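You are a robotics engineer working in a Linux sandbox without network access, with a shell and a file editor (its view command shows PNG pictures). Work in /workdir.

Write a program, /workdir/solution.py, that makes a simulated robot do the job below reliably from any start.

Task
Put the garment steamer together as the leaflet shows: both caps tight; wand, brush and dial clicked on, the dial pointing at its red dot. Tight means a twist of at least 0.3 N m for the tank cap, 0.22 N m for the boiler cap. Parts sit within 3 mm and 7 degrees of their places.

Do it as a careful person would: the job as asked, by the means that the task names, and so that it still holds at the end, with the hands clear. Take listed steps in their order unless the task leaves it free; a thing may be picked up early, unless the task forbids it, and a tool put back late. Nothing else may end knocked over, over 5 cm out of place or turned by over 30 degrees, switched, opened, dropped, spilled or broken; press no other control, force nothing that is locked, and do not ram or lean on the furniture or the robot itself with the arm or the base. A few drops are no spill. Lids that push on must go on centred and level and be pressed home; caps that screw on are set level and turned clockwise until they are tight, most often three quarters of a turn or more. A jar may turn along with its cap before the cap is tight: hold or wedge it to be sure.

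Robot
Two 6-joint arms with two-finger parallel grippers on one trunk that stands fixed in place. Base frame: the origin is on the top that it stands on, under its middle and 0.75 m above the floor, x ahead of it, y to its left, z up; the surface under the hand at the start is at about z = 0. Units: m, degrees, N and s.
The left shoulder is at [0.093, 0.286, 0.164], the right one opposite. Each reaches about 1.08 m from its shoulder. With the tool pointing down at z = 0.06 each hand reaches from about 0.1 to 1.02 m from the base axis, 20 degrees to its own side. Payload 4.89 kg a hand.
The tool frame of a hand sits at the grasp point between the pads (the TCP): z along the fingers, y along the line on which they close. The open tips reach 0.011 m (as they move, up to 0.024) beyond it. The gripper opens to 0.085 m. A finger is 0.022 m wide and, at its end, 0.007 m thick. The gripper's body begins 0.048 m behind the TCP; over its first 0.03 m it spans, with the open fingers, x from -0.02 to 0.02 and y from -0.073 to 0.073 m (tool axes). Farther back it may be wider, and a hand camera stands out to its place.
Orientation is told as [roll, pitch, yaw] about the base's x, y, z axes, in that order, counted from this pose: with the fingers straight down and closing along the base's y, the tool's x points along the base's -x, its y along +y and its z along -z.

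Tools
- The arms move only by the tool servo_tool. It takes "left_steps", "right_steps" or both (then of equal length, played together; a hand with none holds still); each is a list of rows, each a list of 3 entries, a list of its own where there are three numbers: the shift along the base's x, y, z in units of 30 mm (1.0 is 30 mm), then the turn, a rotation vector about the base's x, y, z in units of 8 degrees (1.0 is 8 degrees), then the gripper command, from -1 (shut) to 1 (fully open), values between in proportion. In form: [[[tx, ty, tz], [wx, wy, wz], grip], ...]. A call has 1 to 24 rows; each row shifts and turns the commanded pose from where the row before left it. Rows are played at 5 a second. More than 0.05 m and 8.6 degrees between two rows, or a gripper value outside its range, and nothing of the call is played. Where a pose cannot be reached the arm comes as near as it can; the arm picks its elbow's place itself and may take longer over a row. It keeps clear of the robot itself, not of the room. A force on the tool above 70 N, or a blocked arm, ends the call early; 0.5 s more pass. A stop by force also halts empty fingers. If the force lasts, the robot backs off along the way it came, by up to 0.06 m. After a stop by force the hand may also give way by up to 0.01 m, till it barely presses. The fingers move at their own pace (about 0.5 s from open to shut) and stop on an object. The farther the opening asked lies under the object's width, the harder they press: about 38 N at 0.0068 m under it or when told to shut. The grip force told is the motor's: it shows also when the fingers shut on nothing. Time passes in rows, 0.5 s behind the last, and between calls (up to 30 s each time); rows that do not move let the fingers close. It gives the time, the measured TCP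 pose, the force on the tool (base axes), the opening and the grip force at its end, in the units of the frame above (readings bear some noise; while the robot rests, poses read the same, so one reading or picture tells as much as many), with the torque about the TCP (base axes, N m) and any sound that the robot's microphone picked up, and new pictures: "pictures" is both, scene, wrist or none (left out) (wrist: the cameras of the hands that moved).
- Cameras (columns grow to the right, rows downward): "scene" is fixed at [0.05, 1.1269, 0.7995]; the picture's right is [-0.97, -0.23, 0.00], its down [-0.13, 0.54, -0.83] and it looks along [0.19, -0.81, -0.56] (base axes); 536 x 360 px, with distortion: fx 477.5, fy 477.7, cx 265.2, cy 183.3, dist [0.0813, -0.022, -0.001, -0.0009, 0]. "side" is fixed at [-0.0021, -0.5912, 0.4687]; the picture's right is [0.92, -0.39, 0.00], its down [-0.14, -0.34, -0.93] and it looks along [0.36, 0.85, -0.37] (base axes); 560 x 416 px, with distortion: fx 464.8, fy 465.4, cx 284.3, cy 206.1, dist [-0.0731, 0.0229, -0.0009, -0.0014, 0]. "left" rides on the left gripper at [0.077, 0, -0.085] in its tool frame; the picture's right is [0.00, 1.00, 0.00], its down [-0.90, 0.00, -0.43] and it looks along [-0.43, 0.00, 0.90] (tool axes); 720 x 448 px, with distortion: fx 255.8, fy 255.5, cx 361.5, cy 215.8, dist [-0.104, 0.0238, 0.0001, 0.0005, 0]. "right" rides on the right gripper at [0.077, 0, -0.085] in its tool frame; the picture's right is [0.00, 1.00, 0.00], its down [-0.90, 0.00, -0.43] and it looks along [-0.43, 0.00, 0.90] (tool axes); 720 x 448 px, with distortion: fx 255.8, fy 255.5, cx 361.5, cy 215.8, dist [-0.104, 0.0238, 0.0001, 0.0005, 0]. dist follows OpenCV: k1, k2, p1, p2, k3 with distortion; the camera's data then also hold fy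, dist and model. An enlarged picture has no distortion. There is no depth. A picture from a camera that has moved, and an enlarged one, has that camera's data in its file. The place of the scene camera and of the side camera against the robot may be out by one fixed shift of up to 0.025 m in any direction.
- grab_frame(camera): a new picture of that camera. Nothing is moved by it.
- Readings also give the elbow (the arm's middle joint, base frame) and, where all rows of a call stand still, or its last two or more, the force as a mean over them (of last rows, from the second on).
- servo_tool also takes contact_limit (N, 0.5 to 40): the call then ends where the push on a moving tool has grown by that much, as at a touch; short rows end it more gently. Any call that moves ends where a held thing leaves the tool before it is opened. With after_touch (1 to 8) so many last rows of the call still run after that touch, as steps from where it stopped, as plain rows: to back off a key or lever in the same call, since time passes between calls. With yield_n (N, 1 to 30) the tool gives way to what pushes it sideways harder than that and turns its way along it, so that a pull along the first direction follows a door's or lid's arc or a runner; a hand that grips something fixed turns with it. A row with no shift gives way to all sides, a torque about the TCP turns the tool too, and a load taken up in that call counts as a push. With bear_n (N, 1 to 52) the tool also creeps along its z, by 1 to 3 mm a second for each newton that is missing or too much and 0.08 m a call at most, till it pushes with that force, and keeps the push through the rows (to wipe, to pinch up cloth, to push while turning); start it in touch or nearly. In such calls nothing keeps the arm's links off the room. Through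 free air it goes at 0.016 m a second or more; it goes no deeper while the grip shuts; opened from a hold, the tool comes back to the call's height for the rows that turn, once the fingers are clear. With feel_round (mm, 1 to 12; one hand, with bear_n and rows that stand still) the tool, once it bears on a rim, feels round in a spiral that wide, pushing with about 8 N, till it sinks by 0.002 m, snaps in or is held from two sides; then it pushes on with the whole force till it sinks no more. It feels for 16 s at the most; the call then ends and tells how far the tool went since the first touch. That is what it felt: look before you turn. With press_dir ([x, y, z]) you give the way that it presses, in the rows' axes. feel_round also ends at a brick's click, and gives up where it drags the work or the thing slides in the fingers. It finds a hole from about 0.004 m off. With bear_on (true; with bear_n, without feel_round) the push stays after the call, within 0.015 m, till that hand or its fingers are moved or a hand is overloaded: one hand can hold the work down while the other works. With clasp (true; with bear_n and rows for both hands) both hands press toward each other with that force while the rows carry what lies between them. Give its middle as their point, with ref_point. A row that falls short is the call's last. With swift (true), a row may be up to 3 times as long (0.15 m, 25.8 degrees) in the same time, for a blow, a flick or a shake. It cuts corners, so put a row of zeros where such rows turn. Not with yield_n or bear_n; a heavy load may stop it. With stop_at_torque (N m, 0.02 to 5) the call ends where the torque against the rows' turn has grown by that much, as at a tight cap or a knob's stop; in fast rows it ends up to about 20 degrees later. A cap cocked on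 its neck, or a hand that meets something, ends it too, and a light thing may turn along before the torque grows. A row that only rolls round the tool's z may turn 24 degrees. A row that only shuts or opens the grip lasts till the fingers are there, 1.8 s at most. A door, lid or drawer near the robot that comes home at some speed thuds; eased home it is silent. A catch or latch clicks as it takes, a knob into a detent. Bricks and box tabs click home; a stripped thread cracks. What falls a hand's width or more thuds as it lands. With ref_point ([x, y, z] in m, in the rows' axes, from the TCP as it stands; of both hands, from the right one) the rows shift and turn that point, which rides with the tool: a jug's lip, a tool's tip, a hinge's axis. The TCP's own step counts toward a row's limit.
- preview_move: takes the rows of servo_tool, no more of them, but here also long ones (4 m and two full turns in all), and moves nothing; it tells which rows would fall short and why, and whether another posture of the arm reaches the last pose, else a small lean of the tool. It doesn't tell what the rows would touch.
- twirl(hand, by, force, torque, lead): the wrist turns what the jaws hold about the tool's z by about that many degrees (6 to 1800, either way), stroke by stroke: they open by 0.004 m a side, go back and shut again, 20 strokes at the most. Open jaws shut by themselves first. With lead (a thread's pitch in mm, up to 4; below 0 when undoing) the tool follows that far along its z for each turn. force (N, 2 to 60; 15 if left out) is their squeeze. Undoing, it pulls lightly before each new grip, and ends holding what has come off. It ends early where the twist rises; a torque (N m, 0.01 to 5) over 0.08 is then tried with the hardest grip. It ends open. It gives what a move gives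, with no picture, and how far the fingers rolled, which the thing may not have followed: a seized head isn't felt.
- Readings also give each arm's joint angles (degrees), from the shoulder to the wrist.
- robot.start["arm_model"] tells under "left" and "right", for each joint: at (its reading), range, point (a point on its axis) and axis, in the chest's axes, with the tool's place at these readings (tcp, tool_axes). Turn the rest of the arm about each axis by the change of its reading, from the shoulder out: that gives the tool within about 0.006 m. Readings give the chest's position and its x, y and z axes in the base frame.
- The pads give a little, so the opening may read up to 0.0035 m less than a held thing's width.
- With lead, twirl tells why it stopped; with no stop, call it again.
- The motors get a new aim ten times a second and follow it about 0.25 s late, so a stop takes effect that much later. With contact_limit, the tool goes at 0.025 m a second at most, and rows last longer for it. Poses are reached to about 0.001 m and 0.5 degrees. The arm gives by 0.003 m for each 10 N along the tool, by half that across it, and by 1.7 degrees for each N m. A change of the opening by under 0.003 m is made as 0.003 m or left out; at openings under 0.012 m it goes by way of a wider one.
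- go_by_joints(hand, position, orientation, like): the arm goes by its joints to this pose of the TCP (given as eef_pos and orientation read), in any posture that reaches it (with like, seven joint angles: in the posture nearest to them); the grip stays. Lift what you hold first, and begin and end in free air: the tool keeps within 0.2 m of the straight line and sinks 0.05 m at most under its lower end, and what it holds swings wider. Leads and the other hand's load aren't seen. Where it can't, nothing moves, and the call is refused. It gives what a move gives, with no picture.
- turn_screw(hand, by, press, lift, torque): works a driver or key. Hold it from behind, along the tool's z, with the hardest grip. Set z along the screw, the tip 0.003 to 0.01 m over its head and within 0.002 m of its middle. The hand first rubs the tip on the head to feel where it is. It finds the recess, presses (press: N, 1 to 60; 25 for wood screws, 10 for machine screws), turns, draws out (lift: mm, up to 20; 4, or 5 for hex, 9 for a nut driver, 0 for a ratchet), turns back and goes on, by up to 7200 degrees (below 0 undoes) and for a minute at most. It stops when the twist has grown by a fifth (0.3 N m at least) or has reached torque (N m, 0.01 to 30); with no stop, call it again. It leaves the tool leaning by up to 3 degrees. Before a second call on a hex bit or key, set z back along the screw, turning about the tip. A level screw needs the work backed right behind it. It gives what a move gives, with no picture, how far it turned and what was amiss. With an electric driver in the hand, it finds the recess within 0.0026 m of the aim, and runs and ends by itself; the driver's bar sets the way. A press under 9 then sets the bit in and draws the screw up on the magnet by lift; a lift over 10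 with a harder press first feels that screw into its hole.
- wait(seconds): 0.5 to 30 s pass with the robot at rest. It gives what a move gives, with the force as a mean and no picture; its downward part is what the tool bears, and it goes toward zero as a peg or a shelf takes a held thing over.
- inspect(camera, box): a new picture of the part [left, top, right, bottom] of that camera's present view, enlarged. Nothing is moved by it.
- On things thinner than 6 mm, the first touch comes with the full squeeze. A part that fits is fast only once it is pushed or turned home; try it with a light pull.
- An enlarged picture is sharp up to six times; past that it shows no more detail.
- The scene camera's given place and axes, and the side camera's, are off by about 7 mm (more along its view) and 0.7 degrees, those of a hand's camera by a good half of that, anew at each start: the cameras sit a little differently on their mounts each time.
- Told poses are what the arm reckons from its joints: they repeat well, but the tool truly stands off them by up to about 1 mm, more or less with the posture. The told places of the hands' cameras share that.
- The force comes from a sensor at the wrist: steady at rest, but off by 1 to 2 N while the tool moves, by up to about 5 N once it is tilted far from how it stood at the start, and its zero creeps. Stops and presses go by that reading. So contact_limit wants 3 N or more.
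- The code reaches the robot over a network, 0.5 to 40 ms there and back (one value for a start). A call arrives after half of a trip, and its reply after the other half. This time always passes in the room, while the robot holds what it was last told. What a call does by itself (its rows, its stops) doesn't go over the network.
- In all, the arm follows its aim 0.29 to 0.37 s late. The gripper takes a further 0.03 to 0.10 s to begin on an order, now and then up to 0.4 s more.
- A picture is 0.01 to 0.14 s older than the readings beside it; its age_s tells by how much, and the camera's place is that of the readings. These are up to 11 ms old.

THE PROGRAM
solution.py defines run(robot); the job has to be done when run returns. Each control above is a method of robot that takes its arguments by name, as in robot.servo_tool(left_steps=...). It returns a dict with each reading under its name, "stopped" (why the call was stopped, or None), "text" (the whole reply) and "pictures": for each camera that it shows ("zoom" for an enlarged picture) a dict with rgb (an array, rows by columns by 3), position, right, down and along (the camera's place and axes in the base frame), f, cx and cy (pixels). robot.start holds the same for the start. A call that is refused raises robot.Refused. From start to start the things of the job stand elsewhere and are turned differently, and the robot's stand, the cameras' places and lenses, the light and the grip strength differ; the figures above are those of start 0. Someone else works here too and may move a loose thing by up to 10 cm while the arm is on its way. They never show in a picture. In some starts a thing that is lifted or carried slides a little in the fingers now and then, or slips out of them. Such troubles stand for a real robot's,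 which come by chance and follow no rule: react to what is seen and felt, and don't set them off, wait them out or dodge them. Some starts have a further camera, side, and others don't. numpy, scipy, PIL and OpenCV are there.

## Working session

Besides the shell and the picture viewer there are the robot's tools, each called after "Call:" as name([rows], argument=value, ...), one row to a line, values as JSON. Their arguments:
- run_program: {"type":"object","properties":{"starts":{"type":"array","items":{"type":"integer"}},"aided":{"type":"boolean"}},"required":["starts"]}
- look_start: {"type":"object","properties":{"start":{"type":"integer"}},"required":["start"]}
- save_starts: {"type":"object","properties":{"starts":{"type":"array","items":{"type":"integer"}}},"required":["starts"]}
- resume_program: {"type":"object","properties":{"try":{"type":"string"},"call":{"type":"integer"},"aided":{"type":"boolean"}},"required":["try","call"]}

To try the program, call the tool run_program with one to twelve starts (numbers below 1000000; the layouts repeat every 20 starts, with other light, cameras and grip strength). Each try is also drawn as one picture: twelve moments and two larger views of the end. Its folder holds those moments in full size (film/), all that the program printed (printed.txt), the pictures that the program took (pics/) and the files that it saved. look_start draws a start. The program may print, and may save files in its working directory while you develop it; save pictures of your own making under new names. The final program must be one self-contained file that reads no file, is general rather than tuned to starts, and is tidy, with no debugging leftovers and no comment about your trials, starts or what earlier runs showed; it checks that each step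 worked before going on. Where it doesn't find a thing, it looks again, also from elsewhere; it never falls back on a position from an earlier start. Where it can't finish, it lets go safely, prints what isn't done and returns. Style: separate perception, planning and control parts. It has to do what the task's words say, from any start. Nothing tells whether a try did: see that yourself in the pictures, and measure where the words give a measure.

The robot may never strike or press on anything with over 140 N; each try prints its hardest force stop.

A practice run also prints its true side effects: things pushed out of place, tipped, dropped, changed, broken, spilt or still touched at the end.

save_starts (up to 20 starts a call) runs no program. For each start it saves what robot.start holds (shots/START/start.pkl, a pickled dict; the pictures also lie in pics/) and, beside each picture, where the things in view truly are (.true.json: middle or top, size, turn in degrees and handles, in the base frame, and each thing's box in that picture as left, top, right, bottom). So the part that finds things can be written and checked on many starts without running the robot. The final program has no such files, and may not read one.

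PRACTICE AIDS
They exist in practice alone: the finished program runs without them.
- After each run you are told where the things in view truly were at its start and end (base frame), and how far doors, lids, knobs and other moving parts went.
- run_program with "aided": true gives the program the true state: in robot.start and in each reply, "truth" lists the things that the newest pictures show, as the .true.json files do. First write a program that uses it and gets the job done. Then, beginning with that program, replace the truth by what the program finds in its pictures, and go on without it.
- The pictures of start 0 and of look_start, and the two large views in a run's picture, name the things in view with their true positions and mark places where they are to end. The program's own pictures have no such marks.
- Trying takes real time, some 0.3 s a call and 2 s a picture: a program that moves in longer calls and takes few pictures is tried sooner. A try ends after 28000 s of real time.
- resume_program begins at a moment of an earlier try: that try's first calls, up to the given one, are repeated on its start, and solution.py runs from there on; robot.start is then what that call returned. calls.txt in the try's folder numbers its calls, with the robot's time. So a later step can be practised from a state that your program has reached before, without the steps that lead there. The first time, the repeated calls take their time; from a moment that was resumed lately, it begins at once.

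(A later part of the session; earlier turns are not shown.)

```bash
cd /workdir/work/src; cat c_percept.py c_search.py
```

```text
# ------------------------------------------------------------------------------------------------
# Perception
# ------------------------------------------------------------------------------------------------

class View:
    """An enlarged, undistorted picture of the hand camera, with the hand and its load as they stood."""

    def __init__(self, picture, mount, tint, hand):
        self.rgb = picture["rgb"]
        self.focal = np.array([picture["f"], picture.get("fy", picture["f"])])
        self.centre = np.array([picture["cx"], picture["cy"]])
        u, _, vt = np.linalg.svd(np.c_[picture["right"], picture["down"], picture["along"]])
        self.pose = shift(*picture["position"])
        self.pose[:3, :3] = u @ vt
        self.pose = self.pose @ mount
        self.hand = hand
        self.tones = cv2.GaussianBlur(16 * np.sqrt(self.rgb.astype(np.float32) + 8), (0, 0), 0.8)
        self.balance(tint)

    def balance(self, tint):
        """Takes out the tint that the light and the camera give to white things."""
        rgb = np.minimum(self.rgb / (255 * tint), 1 / tint.max()).astype(np.float32)
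        self.hsv = cv2.cvtColor(cv2.GaussianBlur(rgb, (0, 0), 1.2), cv2.COLOR_RGB2HSV)

    @property
    def eye(self):
        return self.pose[:3, 3]

    def pixels(self, points):
        local = apply(inv(self.pose), points)
        return local[..., :2] / np.maximum(local[..., 2:], MM) * self.focal + self.centre

    def inside(self, uv, margin=3):
        return np.all((uv > margin) & (uv < np.array(self.rgb.shape[1::-1]) - 1 - margin), axis=-1)

    def sees(self, points, bodies):
        """Which points are in the picture and hidden by neither the bodies nor the hand."""
        seen = self.inside(self.pixels(points))
        seen[seen] = unhidden(points[seen], self.eye, [*bodies, *self.hand])
        return seen


def sample(image, uv, method=cv2.INTER_LINEAR):
    grid = np.atleast_2d(uv[..., 0]).astype(np.float32), np.atleast_2d(uv[..., 1]).astype(np.float32)
    values = cv2.remap(image, *grid, method, borderMode=cv2.BORDER_REPLICATE)
    return values.reshape(uv.shape[:-1] + image.shape[2:])


RAY_STEPS = np.r_[np.geomspace(0.6, 12, 9), np.arange(15, 180, 3.0)] * MM


def unhidden(points, eye, bodies):
    """Which points have a free line of sight to the eye. A body is a shape and its pose."""
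    length = np.linalg.norm(eye - points, axis=1, keepdims=True)
    rays = points[:, None] + unit(eye - points)[:, None] * np.minimum(RAY_STEPS, length)[..., None]
    free = np.ones(len(points), bool)
    for shape, T in bodies:
        local = apply(inv(T), rays)
        near = np.all((local > shape.low - MM) & (local < shape.high + MM), axis=2) & free[:, None]
        if near.any():
            free[np.nonzero(near)[0][shape.distance(local[near]) < -0.03 * MM]] = False
    return free


def ramp(value, zero, one):
    return np.clip((value - zero) / (one - zero), 0, 1)


def likeness(hsv, colour):
    """How well pixels match one of the product's colours, from 0 to 1."""
    hue, saturation, value = hsv[..., 0], hsv[..., 1], hsv[..., 2]
    if colour == "black":
        return ramp(saturation, 0.5, 0.3) * ramp(value, 0.62, 0.45)
    if colour == "white":
        return ramp(saturation, 0.4, 0.25) * ramp(value, 0.2, 0.35)
    if colour == "metal":
        return ramp(saturation, 0.4, 0.25)
    middle, width, least = HUES[colour]
    return ramp(np.abs(wrap(hue - middle)), width + 10, width) * ramp(saturation, least - 0.12, least)


def tint_of(shape, T, views):
    """The colour in which the shape's white faces show; its mean is 1."""
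    skin = apply(T, shape.skin[shape.paint == "white"][::7])
    colours = np.concatenate([sample(view.rgb, view.pixels(skin))[view.sees(skin, [(shape, T)])] for view in views])
    return np.median((colours + 1.0) / (colours.mean(1, keepdims=True) + 1), axis=0)


def colour_steps(view, uv, normal, reach):
    """Offsets (in pixels) and strengths (0 to 1) of the steps in colour along each normal."""
    offsets = np.arange(-reach - 2.0, reach + 2.5)
    line = uv[:, None] + normal[:, None] * offsets[:, None]
    across = (normal[:, ::-1] * [1, -1])[:, None]
    profile = sum(sample(view.tones, line + across * side) for side in (-1.5, 0, 1.5)) / 3
    slope = np.linalg.norm(profile[:, 2:] - profile[:, :-2], axis=2) / 2
    before, here, after = slope[:, :-2], slope[:, 1:-1], slope[:, 2:]
    peak = (here > before) & (here >= after)
    between = 0.5 * (before - after) / np.minimum(before - 2 * here + after, -1e-6)
    return offsets[2:-2] + np.where(peak, between, 0), peak * here ** 2 / (here ** 2 + 16)


class EdgeMatch:
    """The edges of a shape that one view should show, and the steps in colour found near them."""

    def __init__(self, view, shape, T, others):
        points, tangents = shape.edges(apply(inv(T), view.eye))
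        world = apply(T, points)
        sideways = np.linalg.norm(np.cross(unit(world - view.eye), tangents @ T[:3, :3].T), axis=1)
        seen = (sideways > 0.3) & view.sees(world, [(shape, T), *others])
        self.view, self.points, self.tangents = view, points[seen], tangents[seen]

    def measure(self, T, blur):
        """Looks within about `blur` of the edges at pose T. Offsets are kept in metres."""
        view = self.view
        self.world = apply(T, self.points)
        uv = view.pixels(self.world)
        along = view.pixels(self.world + 1e-4 * self.tangents @ T[:3, :3].T) - uv
        normal = unit(along)[:, ::-1] * [1, -1]
        pixel = apply(inv(view.pose), self.world)[:, 2:] / view.focal[0]
        moved = np.stack([view.pixels(self.world + step) - uv for step in 1e-5 * np.eye(3)], axis=1)
        self.gradient = (moved * normal[:, None]).sum(2) * pixel / 1e-5
        self.blur = np.maximum(blur, 0.7 * pixel)
        offsets, self.strength = colour_steps(view, uv, normal, int(3 * (self.blur / pixel).mean()) + 2)
        self.offsets = offsets * pixel

    def slopes(self, frame):
        """How far each edge moves for shifts along and turns about the frame's axes."""
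        lever = np.cross(self.world - frame[:3, 3], self.gradient)
        return np.c_[self.gradient @ frame[:3, :3], math.radians(1) * lever @ frame[:3, :3]]

    def support(self, moved=0.0):
        return self.strength * np.exp(-0.5 * ((self.offsets - moved) / self.blur) ** 2)


def fit(shape, T, views, others, spread, blurs, axes=None, mount_spread=None):
    """Moves the pose until the shape's edges lie on the pictures' edges.

    `spread` is how far the pose may be off (mm and degrees, along `axes`), and `blurs` how widely
    each round searches (mm). With `mount_spread` the cameras' common error is corrected as well.
    """
    axes = np.eye(4) if axes is None else axes
    spread = np.r_[spread, np.zeros(6) if mount_spread is None else mount_spread] * np.tile([MM] * 3 + [1] * 3, 2)
    total = np.zeros(12)
    for count, blur in enumerate(blurs):
        if count % 3 == 0:
            matches = [EdgeMatch(view, shape, T, others) for view in views]
            matches = [match for match in matches if len(match.points) > 8]
        frame = axes.copy()
        frame[:3, 3] = apply(T, shape.middle)
        slopes = []
        for match in matches:
            match.measure(T, blur * MM)
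            slopes.append(np.c_[match.slopes(frame), -match.slopes(match.view.pose)] * spread)
        step = np.zeros(12)
        for _ in range(6):
            matrix, vector = np.eye(12), -total
            for match, slope in zip(matches, slopes):
                support = match.support((slope @ step)[:, None])
                mass = support.sum(1)
                target = (support * match.offsets).sum(1) / (mass + 1e-9)
                weight = 0.1 * mass / (mass + 0.3) / match.blur[:, 0] ** 2
                matrix = matrix + slope.T @ (slope * weight[:, None])
                vector = vector + slope.T @ (weight * target)
            step = np.linalg.solve(matrix, vector)
        total += step
        step = step * spread
        T = frame @ shift(*step[:3]) @ turn(*step[3:6]) @ inv(frame) @ T
        for view in views if mount_spread is not None else ():
            view.pose = view.pose @ shift(*step[6:9]) @ turn(*step[9:])
    return T


def colour_match(shape, T, view, others):
    """How well the painted faces in a view have their colours; a colour of which little shows counts less."""
    skin = apply(T, shape.skin)
    shown = np.nonzero((shape.paint != "") & view.inside(view.pixels(skin)))[0]
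    shown = shown[::len(shown) // 300 + 1]
    shown = shown[view.sees(skin[shown], [(shape, T), *others])]
    if not len(shown):
        return 1.0
    hsv = sample(view.hsv, view.pixels(apply(T, shape.under_skin[shown])), cv2.INTER_NEAREST)
    colours, counts = np.unique(shape.paint[shown], return_counts=True)
    matches = [likeness(hsv[shape.paint[shown] == colour], colour).mean() for colour in colours]
    return np.average(matches, weights=np.minimum(counts, 15))


def agreement(shape, T, views, others):
    """How well the views show the shape at this pose, from 0 to 1; each counts by how much it sees."""
    total, count = 0.0, 0
    for view in views:
        match = EdgeMatch(view, shape, T, others)
        if len(match.points) > 8:
            match.measure(T, shape.tolerance)
            total += match.support().max(1).sum() * ramp(colour_match(shape, T, view, others), 0.1, 0.6)
            count += len(match.points)
    return total / max(count, 40)


BLURS = (7, 5.5, 4, 3, 2, 1.4, 1, 0.7, 0.5, 0.35, 0.25, 0.25)
CONVINCING = 0.3    # agreement at which a close view confirms a pose
LIKELY = 0.4        # agreement at which a find among many guesses is believed
CERTAIN = 0.75      # agreement at which nothing better is looked for
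UNDECIDED = 0.22    # contrast between that of marks and that of a plain face
MOUNT_SPREAD = (3, 3, 3, 0.6, 0.6, 0.6)


Finding = collections.namedtuple("Finding", "score pose")


def measure(shape, guess, views, others, spread, widest=2, **options):
    """How well the views agree with the fitted pose, and that pose."""
    T = fit(shape, guess, views, others, spread, [blur for blur in BLURS if blur <= widest], **options)
    return Finding(agreement(shape, T, views, others), T)


def ranked(findings):
    return sorted(findings, key=lambda finding: -finding.score)


def best_of(findings):
    return max(findings, key=lambda finding: finding.score, default=Finding(0, None))


def plainest(plain, others):
    """The plain finding, unless it is doubtful and one of the others fits clearly better."""
    if plain.score > CERTAIN:
        return plain
    other = best_of(others)
    return other if other.score > max(plain.score + 0.1, CONVINCING) else plain


def unevenness(view, points):
    """How much the picture varies over the points; an edge among them makes it large."""
    return np.linalg.norm(sample(view.tones, view.pixels(points)).std(0))


def mark_contrast(marks, T, views, others):
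    """How clearly the views show the marks of a thing at this pose."""
    spots, normal = np.array(marks.spots) * MM, np.array(marks.normal)
    outside = apply(T, spots + MM * normal)
    errors = np.array(list(itertools.product(range(-marks.slack, marks.slack + 1), repeat=3)))[:, None] * MM
    contrasts = []
    for view in views:
        seen = view.sees(outside, others)
        if unit(view.eye - outside.mean(0)) @ T[:3, :3] @ normal > 0.3 and seen.mean() >= 0.5:
            places = (apply(T, spots[seen] + errors + step) for step in np.array([(0, 0, 0), *marks.beside]) * MM)
            mark, *ground = (sample(view.hsv, view.pixels(p), cv2.INTER_NEAREST)[..., marks.channel] for p in places)
            contrasts.append(np.median(1 - mark / (np.min(ground, axis=0) + 0.01), axis=1).max(initial=0))
    return max(contrasts, default=UNDECIDED)


def facing(marks, T, views, others):
    """Of the poses that look alike, the one that the marks speak for, with their contrast; 0 if none stands out."""
    turns = np.array(marks.turns)
    contrasts = np.array([mark_contrast(marks, T @ turn(z=angle), views, others) for angle in turns])
    if np.ptp(contrasts) < 0.12:
        return Finding(0, T)
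    best = np.radians(turns[contrasts > contrasts.max() - np.ptp(contrasts) / 3])
    return Finding(contrasts.max(), T @ turn(z=heading((np.cos(best).sum(), np.sin(best).sum()))))


class Planes:
    """Several views laid over each other on level planes, where all that has this height coincides."""

    CORNER, SIZE, CELL, LEVEL = np.array([0.0, -0.44]), (320, 510), 2 * MM, 3 * MM

    def __init__(self, views, blur):
        self.views, self.blur, self.maps = views, blur * MM / self.CELL, {}

    def _laid(self, view, image, height):
        """A view's image as it falls on the cells at a height; zero where the view does not reach."""
        cells = np.array([[0, self.CELL, self.CORNER[0]], [self.CELL, 0, self.CORNER[1]], [0, 0, height], [0, 0, 1]])
        lens = np.r_[np.c_[np.diag(view.focal), view.centre], [[0, 0, 1]]]
        return cv2.warpPerspective(image, lens @ inv(view.pose)[:3] @ cells, self.SIZE[::-1],
                                   flags=cv2.INTER_LINEAR | cv2.WARP_INVERSE_MAP)

    def _feature(self, view, height, colour):
        """A colour's likeness, or else the direction of edges as a complex number of twice its angle."""
        if colour:
            return likeness(self._laid(view, view.hsv, height), colour)
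        tones = self._laid(view, view.tones, height)
        dx, dy = (cv2.Sobel(tones, -1, k, 1 - k, ksize=1, scale=0.5) for k in (0, 1))
        xx, yy, xy = (cv2.transform(a * b, np.ones((1, 3))) for a, b in ((dx, dx), (dy, dy), (dx, dy)))
        return (xx - yy + 2j * xy) / (xx + yy + 60)

    def _map(self, level, colour):
        if (level, colour) not in self.maps:
            total, count = 0, 0
            for view in self.views:
                inside = self._laid(view, np.ones(view.rgb.shape[:2], np.float32), level * self.LEVEL)
                inside = cv2.erode(inside, np.ones((3, 3))) > 0.99
                total, count = total + self._feature(view, level * self.LEVEL, colour) * inside, count + inside
            mean = gaussian_filter(total / np.maximum(count, 1.5), self.blur)
            self.maps[level, colour] = np.pad(mean, 64).astype(np.float32 if colour else np.complex64)
        return self.maps[level, colour]

    def _mean(self, points, colour, weights):
        """For each cell, the weighted mean of a feature over the points, counted from that cell."""
        total = 0
        cells = np.round(points / [self.CELL, self.CELL, self.LEVEL]).astype(int) + [64, 64, 0]
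        for (i, j, level), weight in zip(cells, weights):
            total = total + weight * self._map(level, colour)[i:i + self.SIZE[0], j:j + self.SIZE[1]]
        return total.real / len(points)

    def scores(self, shape, rest, yaws):
        """For each yaw of a resting pose, how well the shape matches with its middle at each cell."""
        rest = shift(*-apply(rest, shape.middle)[:2]) @ rest
        above = 5 * UP
        edges, tangents = shape.edges(apply(inv(rest), above), 5 * MM)
        edges, tangents, skin = apply(rest, edges), tangents @ rest[:3, :3].T, apply(rest, shape.skin)
        slopes, shown = np.abs(tangents[:, 2]), unhidden(edges, above, [(shape, rest)])
        level = np.nonzero(shown & (slopes <= max(0.3, np.median(slopes[shown]))))[0]
        level = level[::len(level) // 90 + 1]
        on_top = unhidden(skin + 0.3 * MM * UP, above, [(shape, rest @ shift(z=1e-5))])
        patches = {colour: skin[on_top & (shape.paint == colour)] for colour in set(shape.paint[on_top]) - {""}}
        for yaw in yaws:
            R = turn(z=yaw)
            directions = unit(tangents[level] @ R[:2, :3].T)
            normals = (-(directions[:, 0] - 1j * directions[:, 1]) ** 2).astype(np.complex64)
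            score = np.maximum(self._mean(apply(R, edges[level]), None, normals), 0)
            for colour, patch in patches.items():
                patch = patch[::len(patch) // 24 + 1]
                score *= 0.1 + self._mean(apply(R, patch), colour, itertools.repeat(1))
            yield R @ rest, score

    def candidates(self, shape, rest, count):
        """The likeliest poses of a shape that rests in a given way, with their scores."""
        alike_all_round = shape.solids[0].round and abs(rest[2, 2]) > 0.99
        poses, best, choice = [], np.zeros(self.SIZE), np.zeros(self.SIZE, int)
        for pose, score in self.scores(shape, rest, [0] if alike_all_round else range(0, 360, 6)):
            choice[score > best] = len(poses)
            best = np.maximum(best, score)
            poses.append(pose)
        peaks = np.argwhere((best == maximum_filter(best, 9)) & (best > 0))
        peaks = peaks[np.argsort(-best[tuple(peaks.T)])[:count]]
        return [Finding(best[i, j], shift(*self.CORNER + self.CELL * np.array([i, j])) @ poses[choice[i, j]])
                for i, j in peaks]
```

```bash
cd /workdir/work/src; cat c_scene.py e_control.py
```

```text
PLAY = (0.7, 0.7, 0.5, 0, 0, 0.7)  # how far a fitted part may stand off its seat, in mm and degrees
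BASE_SPREAD = (5, 5, 0, 0, 0, 3)  # how far the base may stand from where it was first found
FREE_SPIN = 10  # how far a round part may be turned from where it is believed to point
FLOORS = (3 * MM, 50 * MM)  # heights at which a part may lie: on the bench or a tray, and on the base


class Scene:
    """Where the things are believed to be, which are already fitted, and what the hand holds."""

    def __init__(self):
        self.poses, self.origins, self.fitted, self.load = {}, {}, [], None

    def bodies(self, *without):
        things = [(thing.shape, T) for thing, T in self.poses.items() if thing not in without]
        return things + [(thing.holder, T) for thing, T in self.origins.items() if thing.holder]

    def seat(self, part):
        return self.poses[part.host] @ part.on_host

    def put(self, thing, T):
        """Notes a thing's pose. The base and all that is fitted to it move as one."""
        if thing in self.fitted:
            return self.put(thing.host, T @ inv(thing.on_host))
        self.poses[thing] = T
        for part in self.fitted:
            self.poses[part] = self.seat(part)

    def forget(self, part):
        self.poses.pop(part, None)

    def lose_load(self):
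        self.forget(self.load.part)
        self.load = None

    def misfit(self, part, T):
        """A pose against the part's seat: mm aside, mm above, and degrees tilted and turned."""
        local = inv(self.seat(part)) @ T
        turned = abs(heading(local[:, 0])) if part.marks else 0
        return np.hypot(*local[:2, 3]) / MM, local[2, 3] / MM, tilt(local), turned

    def ready_for(self, part):
        return part.host is BASE or part.host in self.fitted

    def engaged(self, part, T):
        """Whether the part has gone on as far as it does before it is fastened."""
        if not self.ready_for(part):
            return False
        aside, above, tilted, turned = self.misfit(part, T)
        return aside < 2.8 and -3 < above < part.loose + 2.5 and tilted < 6 and (part.round or turned < 6)

    def aligned(self, part, T):
        """Whether the part is engaged and points the right way."""
        return self.engaged(part, T) and self.misfit(part, T)[3] < 5

    def hangs(self, part, T):
        """Whether a soft part has caught on its way down round its neck."""
        aside, above = self.misfit(part, T)[:2]
        return part.grip.soft and aside < 9 and above < part.entry - 8 and not self.engaged(part, T)

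    def _settle(self, part, guess, views, widest):
        """Refines a loose part's pose; one that is nearly upright is taken to lean only on good evidence."""
        fitting = functools.partial(measure, part.shape, views=views, others=self.bodies(part), widest=widest)
        plain = levelled(guess, part.shape.middle) if tilt(guess) < 20 else guess
        spin = FREE_SPIN if part.round else 3
        leaning = (fitting(guess, spread=(3, 3, 3, lean, lean, spin)) for lean in (5,))
        return plainest(fitting(plain, spread=(3, 3, 3, 0, 0, spin)), leaning)

    def confirm(self, part, views):
        """Measures a loose part near its believed pose; forgets it unless the last view shows it there."""
        self.poses[part] = self._settle(part, self.poses[part], views, 2).pose
        if agreement(part.shape, self.poses[part], views[-1:], self.bodies(part)) < CONVINCING:
            self.forget(part)
        return part in self.poses

    def confirm_host(self, host, views):
        """Measures the steamer as a whole and then its host part; tells whether the last view shows it."""
        whole, others = assembly(len(self.fitted)), self.bodies(BASE, *self.fitted)
        fitting = functools.partial(measure, whole, views=views, others=others)
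        guess = raised(self.poses[BASE], -self.poses[BASE][2, 3])
        dragged = (fitting(guess @ turn(z=angle), spread=(6, 6, 1, 0, 0, 4), widest=4) for angle in (0, -7, -14))
        T = plainest(fitting(guess, spread=(3, 3, 1, 0, 0, 2)), dragged).pose
        if agreement(whole, T, views[-1:], others) < CONVINCING:
            return False
        self.put(BASE, T)
        self.put(host, measure(host.shape, self.poses[host], views, self.bodies(host), PLAY, 1).pose)
        return True

    def confirm_seated(self, part, views):
        """Whether the views show the part home on its host."""
        self.poses[part] = self.seat(part)
        self.confirm_host(part.host, views)
        self.poses[part] = self.seat(part)
        if self.confirm(part, views) and part.round and part.marks:
            self.face(part, views[-1:])
            self.confirm(part, views)
        T = self.poses.get(part)
        return T is not None and self.engaged(part, T) and self.misfit(part, T)[1] < 2.2

    def face(self, part, views):
        """Tells the part's front from its back if the views allow; returns how clearly they show its marks."""
        contrast, self.poses[part] = facing(part.marks, self.poses[part], views, self.bodies(part))
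        return contrast

    def measure_load(self, view, gap):
        """Notes how the load sits in the fingers: it may have rolled, slid down or swung."""
        load, tool = self.load, view.hand[0][1]
        squashed = tool @ np.diag([1, min(1, gap / (load.grip.width * MM)) if load.grip.soft else 1, 1, 1])
        bare = copy.copy(view)
        bare.hand = view.hand[:1]
        spin = (FREE_SPIN if load.part.round else 1) if load.part.marks and load.rest is None else 0
        pinch = shift(z=tip_reach(load.grip.held_gap) - load.depth / 2)

        def measured(downs, swings, spread, widest=2):
            for down, swing in itertools.product(downs, swings):
                guess = squashed @ pinch @ shift(z=down * MM) @ turn(y=swing) @ inv(pinch) @ load.pose
                yield measure(load.part.shape, guess, [bare], [], (*spread, spin), widest, axes=tool)

        best = best_of(measured([0], [0], (0.7, 0.3, 0, 0, 0), 1))
        best = plainest(best, measured((0, 4, 8, 13), [0], (2, 0.4, 4, 0, 0)))
        best = plainest(best, measured((0, 5), (-6, 0, 6), (2, 0.4, 4, 0, 3)))
        if best.score < LIKELY + 0.1:
            best = plainest(best, measured([0], (-45, -30, -15, 15, 30, 45), (2, 0.4, 4, 0, 6), 3))
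        if best.score > LIKELY:
            load.pose = inv(squashed) @ best.pose

    def calibrate(self, views):
        """Fits the base and the camera's mount together; returns the mount's correction, or None."""
        told = views[0].pose
        for _ in range(2):
            self.put(BASE, fit(BASE.shape, self.poses[BASE], views, [], BASE_SPREAD, BLURS, mount_spread=MOUNT_SPREAD))
        agreed = all(agreement(BASE.shape, self.poses[BASE], [view], []) > CONVINCING for view in views[-4:])
        return inv(told) @ views[0].pose if agreed else None

    def find_base(self, views):
        """Looks for the base in views whose cameras may still be a little off."""
        whole = assembly(len(self.fitted))
        findings = []
        for match, guess in Planes(views, 3).candidates(whole, np.eye(4), 3):
            copies = [copy.copy(view) for view in views]
            score, T = measure(whole, guess, copies, [], BASE_SPREAD, 4, mount_spread=MOUNT_SPREAD)
            if score > LIKELY:
                findings.append(Finding(match * score, T))
        if findings:
            self.put(BASE, best_of(findings).pose)
        return bool(findings)

    def find_parts(self, views, wanted):
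        """Checks each loose part's place against the views, and looks for those that are not there.

        The wanted part may have fallen, so it is looked for in every way that it can lie.
        """
        loose = [part for part in STEPS if part not in self.fitted and not (self.load and self.load.part is part)]
        for part in loose:
            if part in self.poses and self._judge(part, self.poses[part], views).score < LIKELY:
                self.forget(part)
        planes = Planes(views, 1.5)
        for part in sorted(loose, key=lambda part: part is wanted):
            if part not in self.poses:
                upright = [guess for _, guess in planes.candidates(part.shape, shift(z=FLOORS[0]), 4)]
                if part is not wanted:
                    best = best_of(self._judge(part, guess, views) for guess in upright)
                else:
                    best = self._pick(part, upright + self._fallen(part, planes), views)
                    if best.score < LIKELY + 0.1:
                        best = best_of([best, self._pick(part, self._leaning(part, planes), views)])
                if best.score > LIKELY:
                    self.poses[part] = best.pose

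    def _fallen(self, part, planes):
        """Guesses at a part that lies on the level, or has fallen onto its seat."""
        rests = [raised(rest, floor) for floor in FLOORS for rest in part.rests][1:]
        guesses = [guess for rest in rests for _, guess in planes.candidates(part.shape, rest, 6)]
        for height in np.arange(0, part.entry, 7) * MM if self.ready_for(part) else ():
            leans = [turn(z=angle) @ turn(x=lean) for lean in (15, 35) for angle in range(0, 360, 45) if part.grip.soft]
            guesses += [self.seat(part) @ shift(z=height) @ lean for lean in (np.eye(4), *leans)]
        return guesses

    def _leaning(self, part, planes):
        """Guesses at a part that leans on something, at any angle."""
        spins = [0] if part.round else range(0, 360, 30)
        leans = [turn(y=lean) @ turn(z=spin) for lean in range(30, 180, 30) for spin in spins]
        rests = [raised(lean, FLOORS[0] - part.shape.lowest(lean)) for lean in leans]
        return [guess for _, guess in ranked(f for rest in rests for f in planes.candidates(part.shape, rest, 4))[:24]]

    def _pick(self, part, guesses, views):
        """The best of the guesses at a fallen part."""
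        findings = ranked(self._judge(part, guess, views) for guess in guesses)
        propped = (self._judge(part, self._propped(part, T, views), views) for _, T in findings[:4])
        return plainest(best_of(findings), propped)

    def _propped(self, part, guess, views):
        """The guess refined for a part that may lie higher and askew, on top of another."""
        fitting = functools.partial(measure, part.shape, views=views, others=self.bodies(part), widest=4)
        return best_of(fitting(raised(guess, height), spread=(4, 4, 6, 8, 8, 5)) for height in (0, 8 * MM)).pose

    def _judge(self, part, guess, views):
        """Refines a guess and rates it; a pose inside another thing counts for nothing."""
        score, T = self._settle(part, guess, views, 3)
        points = apply(T, part.shape.skin)
        inside = any((other.shape.distance(apply(inv(pose), points)) < -2 * MM).mean() > 0.05
                     for other, pose in self.poses.items() if other is not part)
        return Finding(0 if inside and not self.engaged(part, T) else score, T)


# ------------------------------------------------------------------------------------------------
# Control
# ------------------------------------------------------------------------------------------------

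class Arm:
    """One arm: its `pose` as measured, and its `aim`, from which the rows of a move are counted."""

    def __init__(self, robot, side):
        self.robot, self.side = robot, side
        self.wrist = Wrist(robot.start, side)
        self.opening, self.clicked = FULL_GAP, False
        self._read(robot.start)

    def _read(self, reply):
        self.pose = shift(*reply[f"{self.side}_eef_pos"])
        self.pose[:3, :3] = Rotation.from_euler("xyz", reply[f"{self.side}_orientation"], degrees=True).as_matrix()
        self.pose = self.aim = self.pose @ DOWN
        self.gap, self.gripping = reply[f"{self.side}_finger_gap"], reply[f"{self.side}_gripper_force"] > 0.6
        self.stopped, self.text = reply["stopped"], reply["text"]
        self.slipped = "left the tool" in self.text
        self.clicked |= any(line.startswith("heard") and ("snap" in line or "click" in line)
                            for line in self.text.splitlines())

    def _call(self, control, **arguments):
        try:
            self._read(control(**arguments))
        except self.robot.Refused as refusal:
            raise Trouble(str(refusal)) from refusal

    def _play(self, steps, goal=None, **options):
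        """Plays steps, each a shift and a rotation vector, until they end at `goal` or are stopped."""
        grip = float(np.clip(2 * self.opening / FULL_GAP - 1, -1, 1))
        rows = [[(step[:3] / 0.03).tolist(), (step[3:] / 8).tolist(), grip] for step in steps]
        for first in range(0, len(rows), 24):
            self._call(self.robot.servo_tool, **{f"{self.side}_steps": rows[first:first + 24]}, **options)
            if self.stopped:
                return
        if goal is not None:
            self.aim = goal

    def _steps(self, goal, stride, ramp_rows):
        """The fewest steps to the goal that are short enough, with gentle ends."""
        for count in itertools.count(1):
            sizes = np.minimum(np.minimum(np.arange(count) + 1, count - np.arange(count)), ramp_rows)
            poses = [self.aim, *self.wrist.between(self.aim, goal, np.cumsum(sizes) / sizes.sum())]
            steps = np.array([np.r_[(b - a)[:3, 3], rotation_vector(b @ inv(a))] for a, b in zip(poses, poses[1:])])
            longest, widest = np.linalg.norm(steps.reshape(-1, 2, 3), axis=2).max(0)
            if longest <= stride and widest < 8.4:
                return steps

    def move(self, goal, stride=45 * MM):
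        far = np.linalg.norm((goal - self.aim)[:2, 3]) > 0.02
        self._play(self._steps(goal, stride, 2), goal)
        if self.stopped:
            raise Trouble(self.stopped)
        if np.linalg.norm((goal - self.pose)[:3, 3]) > 15 * MM:
            self.aim = self.pose
            raise Trouble("the arm fell short of its aim")
        if far:  # The joints' scatter averages out; a lasting offset is taken up by degrees.
            self.aim = self.wrist.between(goal, self.pose, [0.3])[0]

    def lift(self, height, stride=45 * MM):
        self.move(raised(self.aim, height), stride)

    def probe(self, goal, force, stride=4 * MM):
        """Moves until the goal is reached or something pushes back; tells whether something did."""
        self._play(self._steps(goal, stride, 1), goal, contact_limit=force)
        if self.stopped and "as much as was asked" not in self.stopped:
            raise Trouble(self.stopped)
        return bool(self.stopped)

    def feel_in(self, force):
        self._play([np.zeros(6)] * 2, bear_n=force, feel_round=4, press_dir=[0, 0, -1])

    def set_opening(self, opening):
        if abs(opening - self.opening) > MM:
            self.opening = opening
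            self._play([np.zeros(6)], self.aim)

    def start_thread(self, angle):
        """Turns clockwise under a light push."""
        self._play([np.r_[0, 0, 0, 12 * self.pose[:3, 2]]] * int(angle / 12), bear_n=6, stop_at_torque=0.15)

    def tighten(self, twist, pitch):
        """Screws on, stroke by stroke; tells whether the twist was reached."""
        self._call(self.robot.twirl, hand=self.side, by=1200, force=25, torque=twist, lead=pitch)
        self.opening = self.gap
        return "rose to the torque" in self.text


class Camera:
    """The hand camera, with the corrections that its told place and its colours need."""

    def __init__(self, robot, arm):
        self.robot, self.arm = robot, arm
        self.mount, self.tint = np.eye(4), np.ones(3)
        self.wide = View(robot.start["pictures"][arm.side], self.mount, self.tint, None)
        self.on_tool = inv(arm.pose) @ self.wide.pose

    def view(self, points, load):
        """An enlarged picture that holds the points, or else all that lies before the fingers."""
        size = np.array(self.wide.rgb.shape[1::-1])
        low, high = np.array([0.19, 0]) * size, np.array([0.81, 0.62]) * size
        if points is not None:
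            self.wide.pose = self.arm.pose @ self.on_tool
            uv = np.clip(self.wide.pixels(points), 0, size)
            low, high = uv.min(0), uv.max(0)
        half = size / 2 * np.clip(((high - low) / size).max(), 1 / 6, 0.8)
        middle = np.clip((low + high) / 2, half, size - half)
        box = [int(v) for v in (*(middle - half), *(middle + half))]
        picture = self.robot.inspect(camera=self.arm.side, box=box)["pictures"]["zoom"]
        held = [(load.part.shape, self.arm.pose @ load.pose)] if load else []
        return View(picture, self.mount, self.tint, [(gripper(self.arm.gap), self.arm.pose), *held])
```

```bash
cd /workdir/work/src; cat f_job.py
```

```text
# ------------------------------------------------------------------------------------------------
# The job
# ------------------------------------------------------------------------------------------------

# Places of the TCP (x, y, yaw) from which the bench is looked over: first the middle, then further out.
STATIONS = (
    [(0.3, 0.26, 0), (0.4, 0.26, 0), (0.4, 0.08, 0), (0.3, 0.08, 0), (0.3, -0.1, 0), (0.4, -0.1, 0)],
    [(0.4, -0.1, 90), (0.2, -0.1, 90), (0.42, 0.08, 180), (0.25, 0.08, 180), (0.2, 0.26, -90), (0.38, 0.26, -90)])
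STATION_HEIGHT = 0.28
ATTEMPTS = 6
ANGLE_TOLERANCE = 7


class Job:
    def __init__(self, robot):
        self.arm, self.idle_arm = Arm(robot, "right"), Arm(robot, "left")
        self.camera = Camera(robot, self.arm)
        self.scene = Scene()
        self.planner = Planner(self.scene, self.arm.wrist)
        self.calibrated, self.askew = False, []

    # Getting about and looking

    def make_room(self):
        """Swings the idle arm round to the back, away from the bench."""
        self.arm.move(shift(0.33, 0, 0.3) @ DOWN)
        for pan, reach in ((15, 0.33), (65, 0.33), (115, 0.33), (165, 0.42)):
            self.idle_arm.move(self.idle_arm.wrist.swung(pan, reach, 0.36))

    def go(self, goal):
        for waypoint in self.planner.route(self.arm.aim, goal, self.arm.gap):
            self.arm.move(waypoint, 30 * MM if self.scene.load else 48 * MM)
            self.check_grip()

    def view(self, points=None):
        return self.camera.view(points, self.scene.load)

    def look(self, points, azimuth, back=0.02, height=0.13):
        """A view of the points from above, with the camera `back` from them towards `azimuth`."""
        top = np.r_[points.mean(0)[:2], points[:, 2].max()]
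        self.go(self.planner.vantage(top, azimuth, back, height, self.arm.gap))
        return self.view(points)

    def survey(self, wanted):
        """Looks the bench over and notes where the things are, until the wanted one is among them."""
        views = []
        for stations in STATIONS:
            for x, y, yaw in stations:
                self.go(self.planner.clear_above(shift(x, y, STATION_HEIGHT) @ turn(z=yaw) @ DOWN, self.arm.gap))
                views.append(self.view())
            if wanted is BASE and not self.scene.find_base(views):
                continue
            if not self.calibrated:
                self.calibrate(views)
            self.scene.find_parts(views, wanted)
            if wanted in self.scene.poses:
                return
        raise Trouble(f"the {wanted.name} is nowhere to be seen")

    def calibrate(self, views):
        """Learns how the camera sits on the hand and how it shows white, from views of the base from four sides."""
        middle = apply(self.scene.poses[BASE], np.array([0, 0, 0.05]))
        around = []
        for azimuth in (120, 210, 300, 20):
            self.go(self.planner.vantage(middle, azimuth, 0.03, 0.2, self.arm.gap))
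            around.append(self.view())
        mount = self.scene.calibrate(views + around)
        if mount is None:
            raise Trouble("the base did not stay in its place")
        self.camera.mount, self.calibrated = mount, True
        self.camera.tint = tint_of(BASE.shape, self.scene.poses[BASE], around)
        for view in views:
            view.balance(self.camera.tint)

    def locate(self, part):
        """Measures a part from above, after a new search if it has moved. Returns the view."""
        for _ in range(3):
            if part not in self.scene.poses:
                self.survey(part)
            hold, T = self.planner.hold(part, self.arm.pose), self.scene.poses[part]
            view = self.look(part.shape.box(T, 10 * MM), heading((hold.tool_at(T) if hold else self.arm.pose)[:, 0]))
            if self.scene.confirm(part, [view]):
                return view
        raise Trouble("it is not where it seemed to be")

    def find_front(self, part, overhead):
        """Tells front from back, with looks from the sides until one shows the marks."""
        views, sides = [overhead], [self.scene.poses[part] @ turn(z=angle) for angle in (0, 180)]
        for T in sorted(sides, key=lambda T: T[0, :3] @ part.marks.normal):
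            if self.scene.face(part, views) > UNDECIDED:
                return
            spots = apply(T, np.array(part.marks.spots) * MM)
            region = np.r_[spots - 0.02, spots + 0.02]
            views.append(self.look(region, heading(T[:3, :3] @ part.marks.normal), 0.11, 0.11))
        if not self.scene.face(part, views):
            raise Trouble("its front cannot be told from its back")

    # Handling

    def take(self, part):
        """Finds a part and closes the fingers on it, or on another that has to be put aside first."""
        scene, arm = self.scene, self.arm
        overhead = self.locate(part)
        if part.marks and (tilt(scene.poses[part]) < LEAN or part.holder):
            self.find_front(part, overhead)
        hold = self.planner.hold(part, arm.pose, functools.partial(unevenness, overhead))
        if hold is None:
            self.take(self.planner.hindrance(part, arm.pose))
            return scene.load.give_up()
        arm.set_opening(hold.grip.open_gap)
        self.go(stand_off(hold, scene.poses[part]))
        if not scene.confirm(part, [overhead, self.view(part.shape.box(scene.poses[part], 6 * MM))]):
            raise Trouble("it has moved")
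        T = scene.poses[part]
        goal = hold.tool_at(T)
        if arm.probe(goal, 6, 5 * MM) and np.linalg.norm((goal - arm.pose)[:3, 3]) > hold.depth / 4:
            self.planner.blocked.append(goal)
            raise Trouble("the fingers met something")
        # The tips reach further as they close; if that may be onto a tray's rim, the arm gets time to give.
        stages = 5 if gripper(hold.grip.held_gap).lowest(goal) < Planner.RIM - MM else 1
        for opening in np.linspace(arm.opening, (hold.grip.width - hold.grip.squeeze) * MM, stages + 1)[1:]:
            arm.set_opening(opening)
        # The pads centre and square the part; along them it stays as it stood.
        error = inv(arm.pose) @ goal
        hold.pose = shift(error[0, 3], 0, error[2, 3]) @ turn(y=rotation_vector(error)[1]) @ hold.pose
        scene.origins.setdefault(part, scene.poses.pop(part))
        scene.load = hold
        self.check_grip()
        if hold.grip.soft and T[2, 3] < Planner.RIM:
            self.check_free(T)

    def check_grip(self):
        load, arm = self.scene.load, self.arm
        if load and not (arm.gripping and load.grip.held_gap - 4 * MM < arm.gap < (load.grip.width + 4) * MM):
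            self.scene.lose_load()
            raise Trouble("it is not properly in the fingers")

    def check_free(self, T):
        """A soft part that does not give in the fingers, even when lifted a little, is stuck and is left at T."""
        arm, grip = self.arm, self.scene.load.grip
        if arm.gap > grip.held_gap + 8 * MM:
            arm.lift(6 * MM)
            if arm.gap > grip.held_gap + 8 * MM:
                arm.lift(-6 * MM)
                self.release(T)
                raise Trouble("it is stuck fast where it lies")

    def check_load(self):
        """Looks how the load sits in the fingers. One that has nearly slid out is to be taken anew."""
        load = self.scene.load
        view = self.view(load.part.shape.box(self.arm.pose @ shift(z=6 * MM) @ load.pose, 8 * MM))
        self.scene.measure_load(view, self.arm.gap)
        if load.rest is None and load.depth < 4 * MM:
            load.give_up()
            raise Trouble("it has slid too far in the fingers")

    def lift_off(self):
        """Lifts the load clear; one that is caught is let down again and left."""
        arm, start = self.arm, self.arm.aim
        if arm.probe(raised(start, 0.025), 10, 5 * MM):
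            arm.move(start, 5 * MM)
            self.release(arm.pose @ self.scene.load.pose)
            raise Trouble("it is caught on something")
        self.check_grip()

    def set_down(self):
        """Puts the load into its holder or down on a free, level place, the way up that its hold says."""
        load, arm = self.scene.load, self.arm
        landing = self.planner.landing(load, arm.pose @ load.pose)
        at_origin = np.allclose(landing[:, 3], self.scene.origins[load.part][:, 3])
        rim = load.part.holder.high[2] if load.part.holder and at_origin else 0
        self.lift_off()
        self.go(raised(load.tool_at(landing), rim + 0.02))
        self.check_load()
        self.go(raised(load.tool_at(landing), rim + 0.012))
        arm.probe(raised(load.tool_at(landing), -8 * MM), 4, 3 * MM)
        if 0 < rim < 2 * (arm.pose @ load.pose - landing)[2, 3]:
            arm.feel_in(8)
        self.release(raised(landing, max((arm.pose @ load.pose - landing)[2, 3] - 2 * MM, 0)))

    def release(self, T):
        """Opens the fingers from the load, which is left at T, and draws the hand back."""
        load, arm = self.scene.load, self.arm
        self.scene.load, self.scene.poses[load.part] = None, T
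        arm.set_opening(max(arm.opening, load.grip.open_gap))
        arm.move(arm.aim @ shift(z=-load.depth - 14 * MM), 15 * MM)

    def back_off(self):
        """Brings the hand into free air after trouble. A part that is caught is left where it is."""
        scene, arm = self.scene, self.arm
        if scene.load and not arm.gripping:
            scene.lose_load()
        if scene.load and scene.load.grip.soft and arm.slipped:
            scene.load.give_up()
        if arm.gripping and not scene.load:
            arm.set_opening(min(arm.gap + 10 * MM, FULL_GAP))
        if arm.probe(arm.aim @ shift(z=-0.04), 10, 5 * MM) and scene.load:
            self.release(arm.pose @ scene.load.pose)

    # Fitting

    def site(self, part):
        """Points round the place where a part meets its host."""
        reach = part.shape.high[:2].max() + 20 * MM
        corners = np.array(list(itertools.product((-reach, reach), (-reach, reach), (part.entry * MM,))))
        return apply(self.scene.seat(part), corners)

    def load_is_down(self):
        """Whether the load has gone into its place as far as it does before it is fastened."""
        load = self.scene.load
        return self.arm.clicked or self.scene.misfit(load.part, self.arm.pose @ load.pose)[1] < load.part.loose + 2.5

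    def insert(self, part):
        """Carries the load over its host, lines it up by sight and lowers it until it rests."""
        scene, arm = self.scene, self.arm
        self.lift_off()
        arm.clicked = False

        def above_seat(height):
            return scene.load.tool_at(scene.seat(part) @ shift(z=height * MM) @ spin)

        for _ in range(3):
            spin = self.planner.spin(arm.pose)
            overhead = self.look(self.site(part), heading(above_seat(0)[:, 0]), 0)
            self.check_load()
            if scene.confirm_host(part.host, [overhead]):
                break
            self.survey(BASE)
        for _ in range(3):
            self.go(above_seat(part.entry + 10))
            self.check_load()
            if not scene.confirm_host(part.host, [overhead, self.view(self.site(part))]):
                raise Trouble(f"the {part.host.name} is not where it was")
            for height in (part.entry + 3, -4):
                if arm.probe(above_seat(height), 10 if part.clicks else 5, 3 * MM):
                    break
            if not self.load_is_down():
                self.check_grip()
                arm.feel_in(12)
            way_out = max(above_seat(part.entry + 10)[2, 3] - arm.aim[2, 3], 0)
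            if self.load_is_down() or arm.probe(raised(arm.aim, way_out), 8, 3 * MM):
                return
            overhead = self.view(self.site(part))
        scene.load.give_up()
        raise Trouble("it does not go on")

    def slide_down(self, part):
        """Levels a held ring that hangs askew on its neck and lowers it; there it does not give in the fingers."""
        load, arm = self.scene.load, self.arm
        T = arm.pose @ load.pose
        if arm.gap < (load.grip.width - 4) * MM:
            self.release(T)
            raise Trouble("the fingers missed it")
        home = shift(*self.scene.seat(part)[:3, 3]) @ turn(z=heading(T[:, 0]))
        arm.probe(load.tool_at(raised(home, (part.entry - 10) * MM)), 15, 2 * MM)
        arm.probe(load.tool_at(raised(home, -4 * MM)), 5, 3 * MM)
        if self.scene.misfit(part, arm.pose @ load.pose)[1] > 12:
            arm.feel_in(12)

    def screw_on(self, part, fresh):
        """Screws the held cap on with the wrist in line with it; tells whether it came tight."""
        load, arm = self.scene.load, self.arm
        foot = (arm.pose @ load.pose)[:3, 3]
        grip_height = part.grip.tips[2] * MM + tip_reach(part.grip.held_gap)
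        square = arm.wrist.pose(foot + grip_height * UP, -UP, arm.wrist.roll(arm.pose))
        if np.linalg.norm((square - arm.pose)[:2, 3]) > MM or tilt(arm.pose) < 179:
            shut = arm.opening
            arm.set_opening(part.grip.open_gap)
            arm.move(square, 3 * MM)
            arm.set_opening(shut)
            load.pose = inv(arm.pose) @ shift(*foot)
        if fresh:
            arm.start_thread(min(300, Wrist.RANGE - arm.wrist.roll(arm.pose)))
        tight = arm.tighten(part.twist + 0.15, part.pitch)
        self.release(self.scene.seat(part))
        return tight

    def click_on(self, part):
        """Pushes the held part home, with the shut fingers if need be; tells whether it clicked."""
        arm = self.arm
        if not arm.clicked:
            arm.probe(raised(arm.aim, -14 * MM), 17, 2 * MM)
        self.release(self.scene.seat(part))
        if not arm.clicked and tilt(arm.pose) > 165:
            above = arm.aim
            arm.set_opening(0)
            arm.probe(raised(above, -25 * MM), 30, 2 * MM)
            arm.move(above, 10 * MM)
            arm.set_opening(part.grip.open_gap)
        return arm.clicked

    def looks_home(self, part):
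        """Checks by sight that a part is in its place; a second look from elsewhere settles a doubt."""
        region = np.r_[self.site(part), part.shape.box(self.scene.seat(part), 10 * MM)]
        first = self.view(region)
        if self.scene.confirm_seated(part, [first]):
            return True
        self.scene.poses.setdefault(part, self.scene.seat(part))
        return self.scene.confirm_seated(part, [first, self.look(region, heading(self.arm.pose[:, 0]) + 90, 0.07)])

    def install(self, part):
        """Fits one part and checks it by sight; raises Trouble if this attempt fails."""
        scene = self.scene
        for _ in range(5):
            if not scene.load:
                self.take(part)
            T = self.arm.pose @ scene.load.pose
            if scene.load.part is part and (scene.load.rest is None or scene.hangs(part, T)):
                break
            self.set_down()
        else:
            raise Trouble("it does not stay upright")
        fresh = not scene.aligned(part, T)
        if scene.hangs(part, T):
            self.slide_down(part)
        elif fresh:
            self.insert(part)
        if part.twist:
            fast = self.screw_on(part, fresh)
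        elif part.clicks:
            fast = self.click_on(part)
        else:
            fast = True
            self.release(scene.seat(part))
        if not (self.looks_home(part) and fast):
            raise Trouble("it is not home")
        if scene.misfit(part, scene.poses[part])[3] > ANGLE_TOLERANCE:
            self.askew.append(part)  # Pulling it off again would lift the whole steamer.
        scene.fitted.append(part)
        self.arm.clicked = False

    def persist(self, step, thing):
        for _ in range(ATTEMPTS):
            try:
                return step(thing)
            except Trouble as trouble:
                print(f"{thing.name}: {trouble}")
                with contextlib.suppress(Trouble):
                    self.back_off()
        raise Trouble(f"gave up on the {thing.name}")

    def run(self):
        self.make_room()
        self.persist(self.survey, BASE)
        for part in STEPS:
            self.persist(self.install, part)
            print(f"{part.name}: fitted")

    def withdraw(self):
        """Leaves the hand empty and clear of the things."""
        with contextlib.suppress(Trouble):
            if self.scene.load:
                self.scene.load.give_up()
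                self.set_down()
        with contextlib.suppress(Trouble):
            if self.scene.load:
                self.arm.probe(raised(self.arm.aim, -self.arm.aim[2, 3]), 4)
                self.release(self.arm.pose @ self.scene.load.pose)
            self.arm.lift(0.05)


def run(robot):
    job = Job(robot)
    try:
        job.run()
    except Trouble as trouble:
        print(f"Stopped: {trouble}")
    job.withdraw()
    left = [part.name for part in STEPS if part not in job.scene.fitted]
    left += [f"{part.name} (askew)" for part in job.askew]
    print(f"Not done: {', '.join(left)}" if left else "The steamer is put together.")
```

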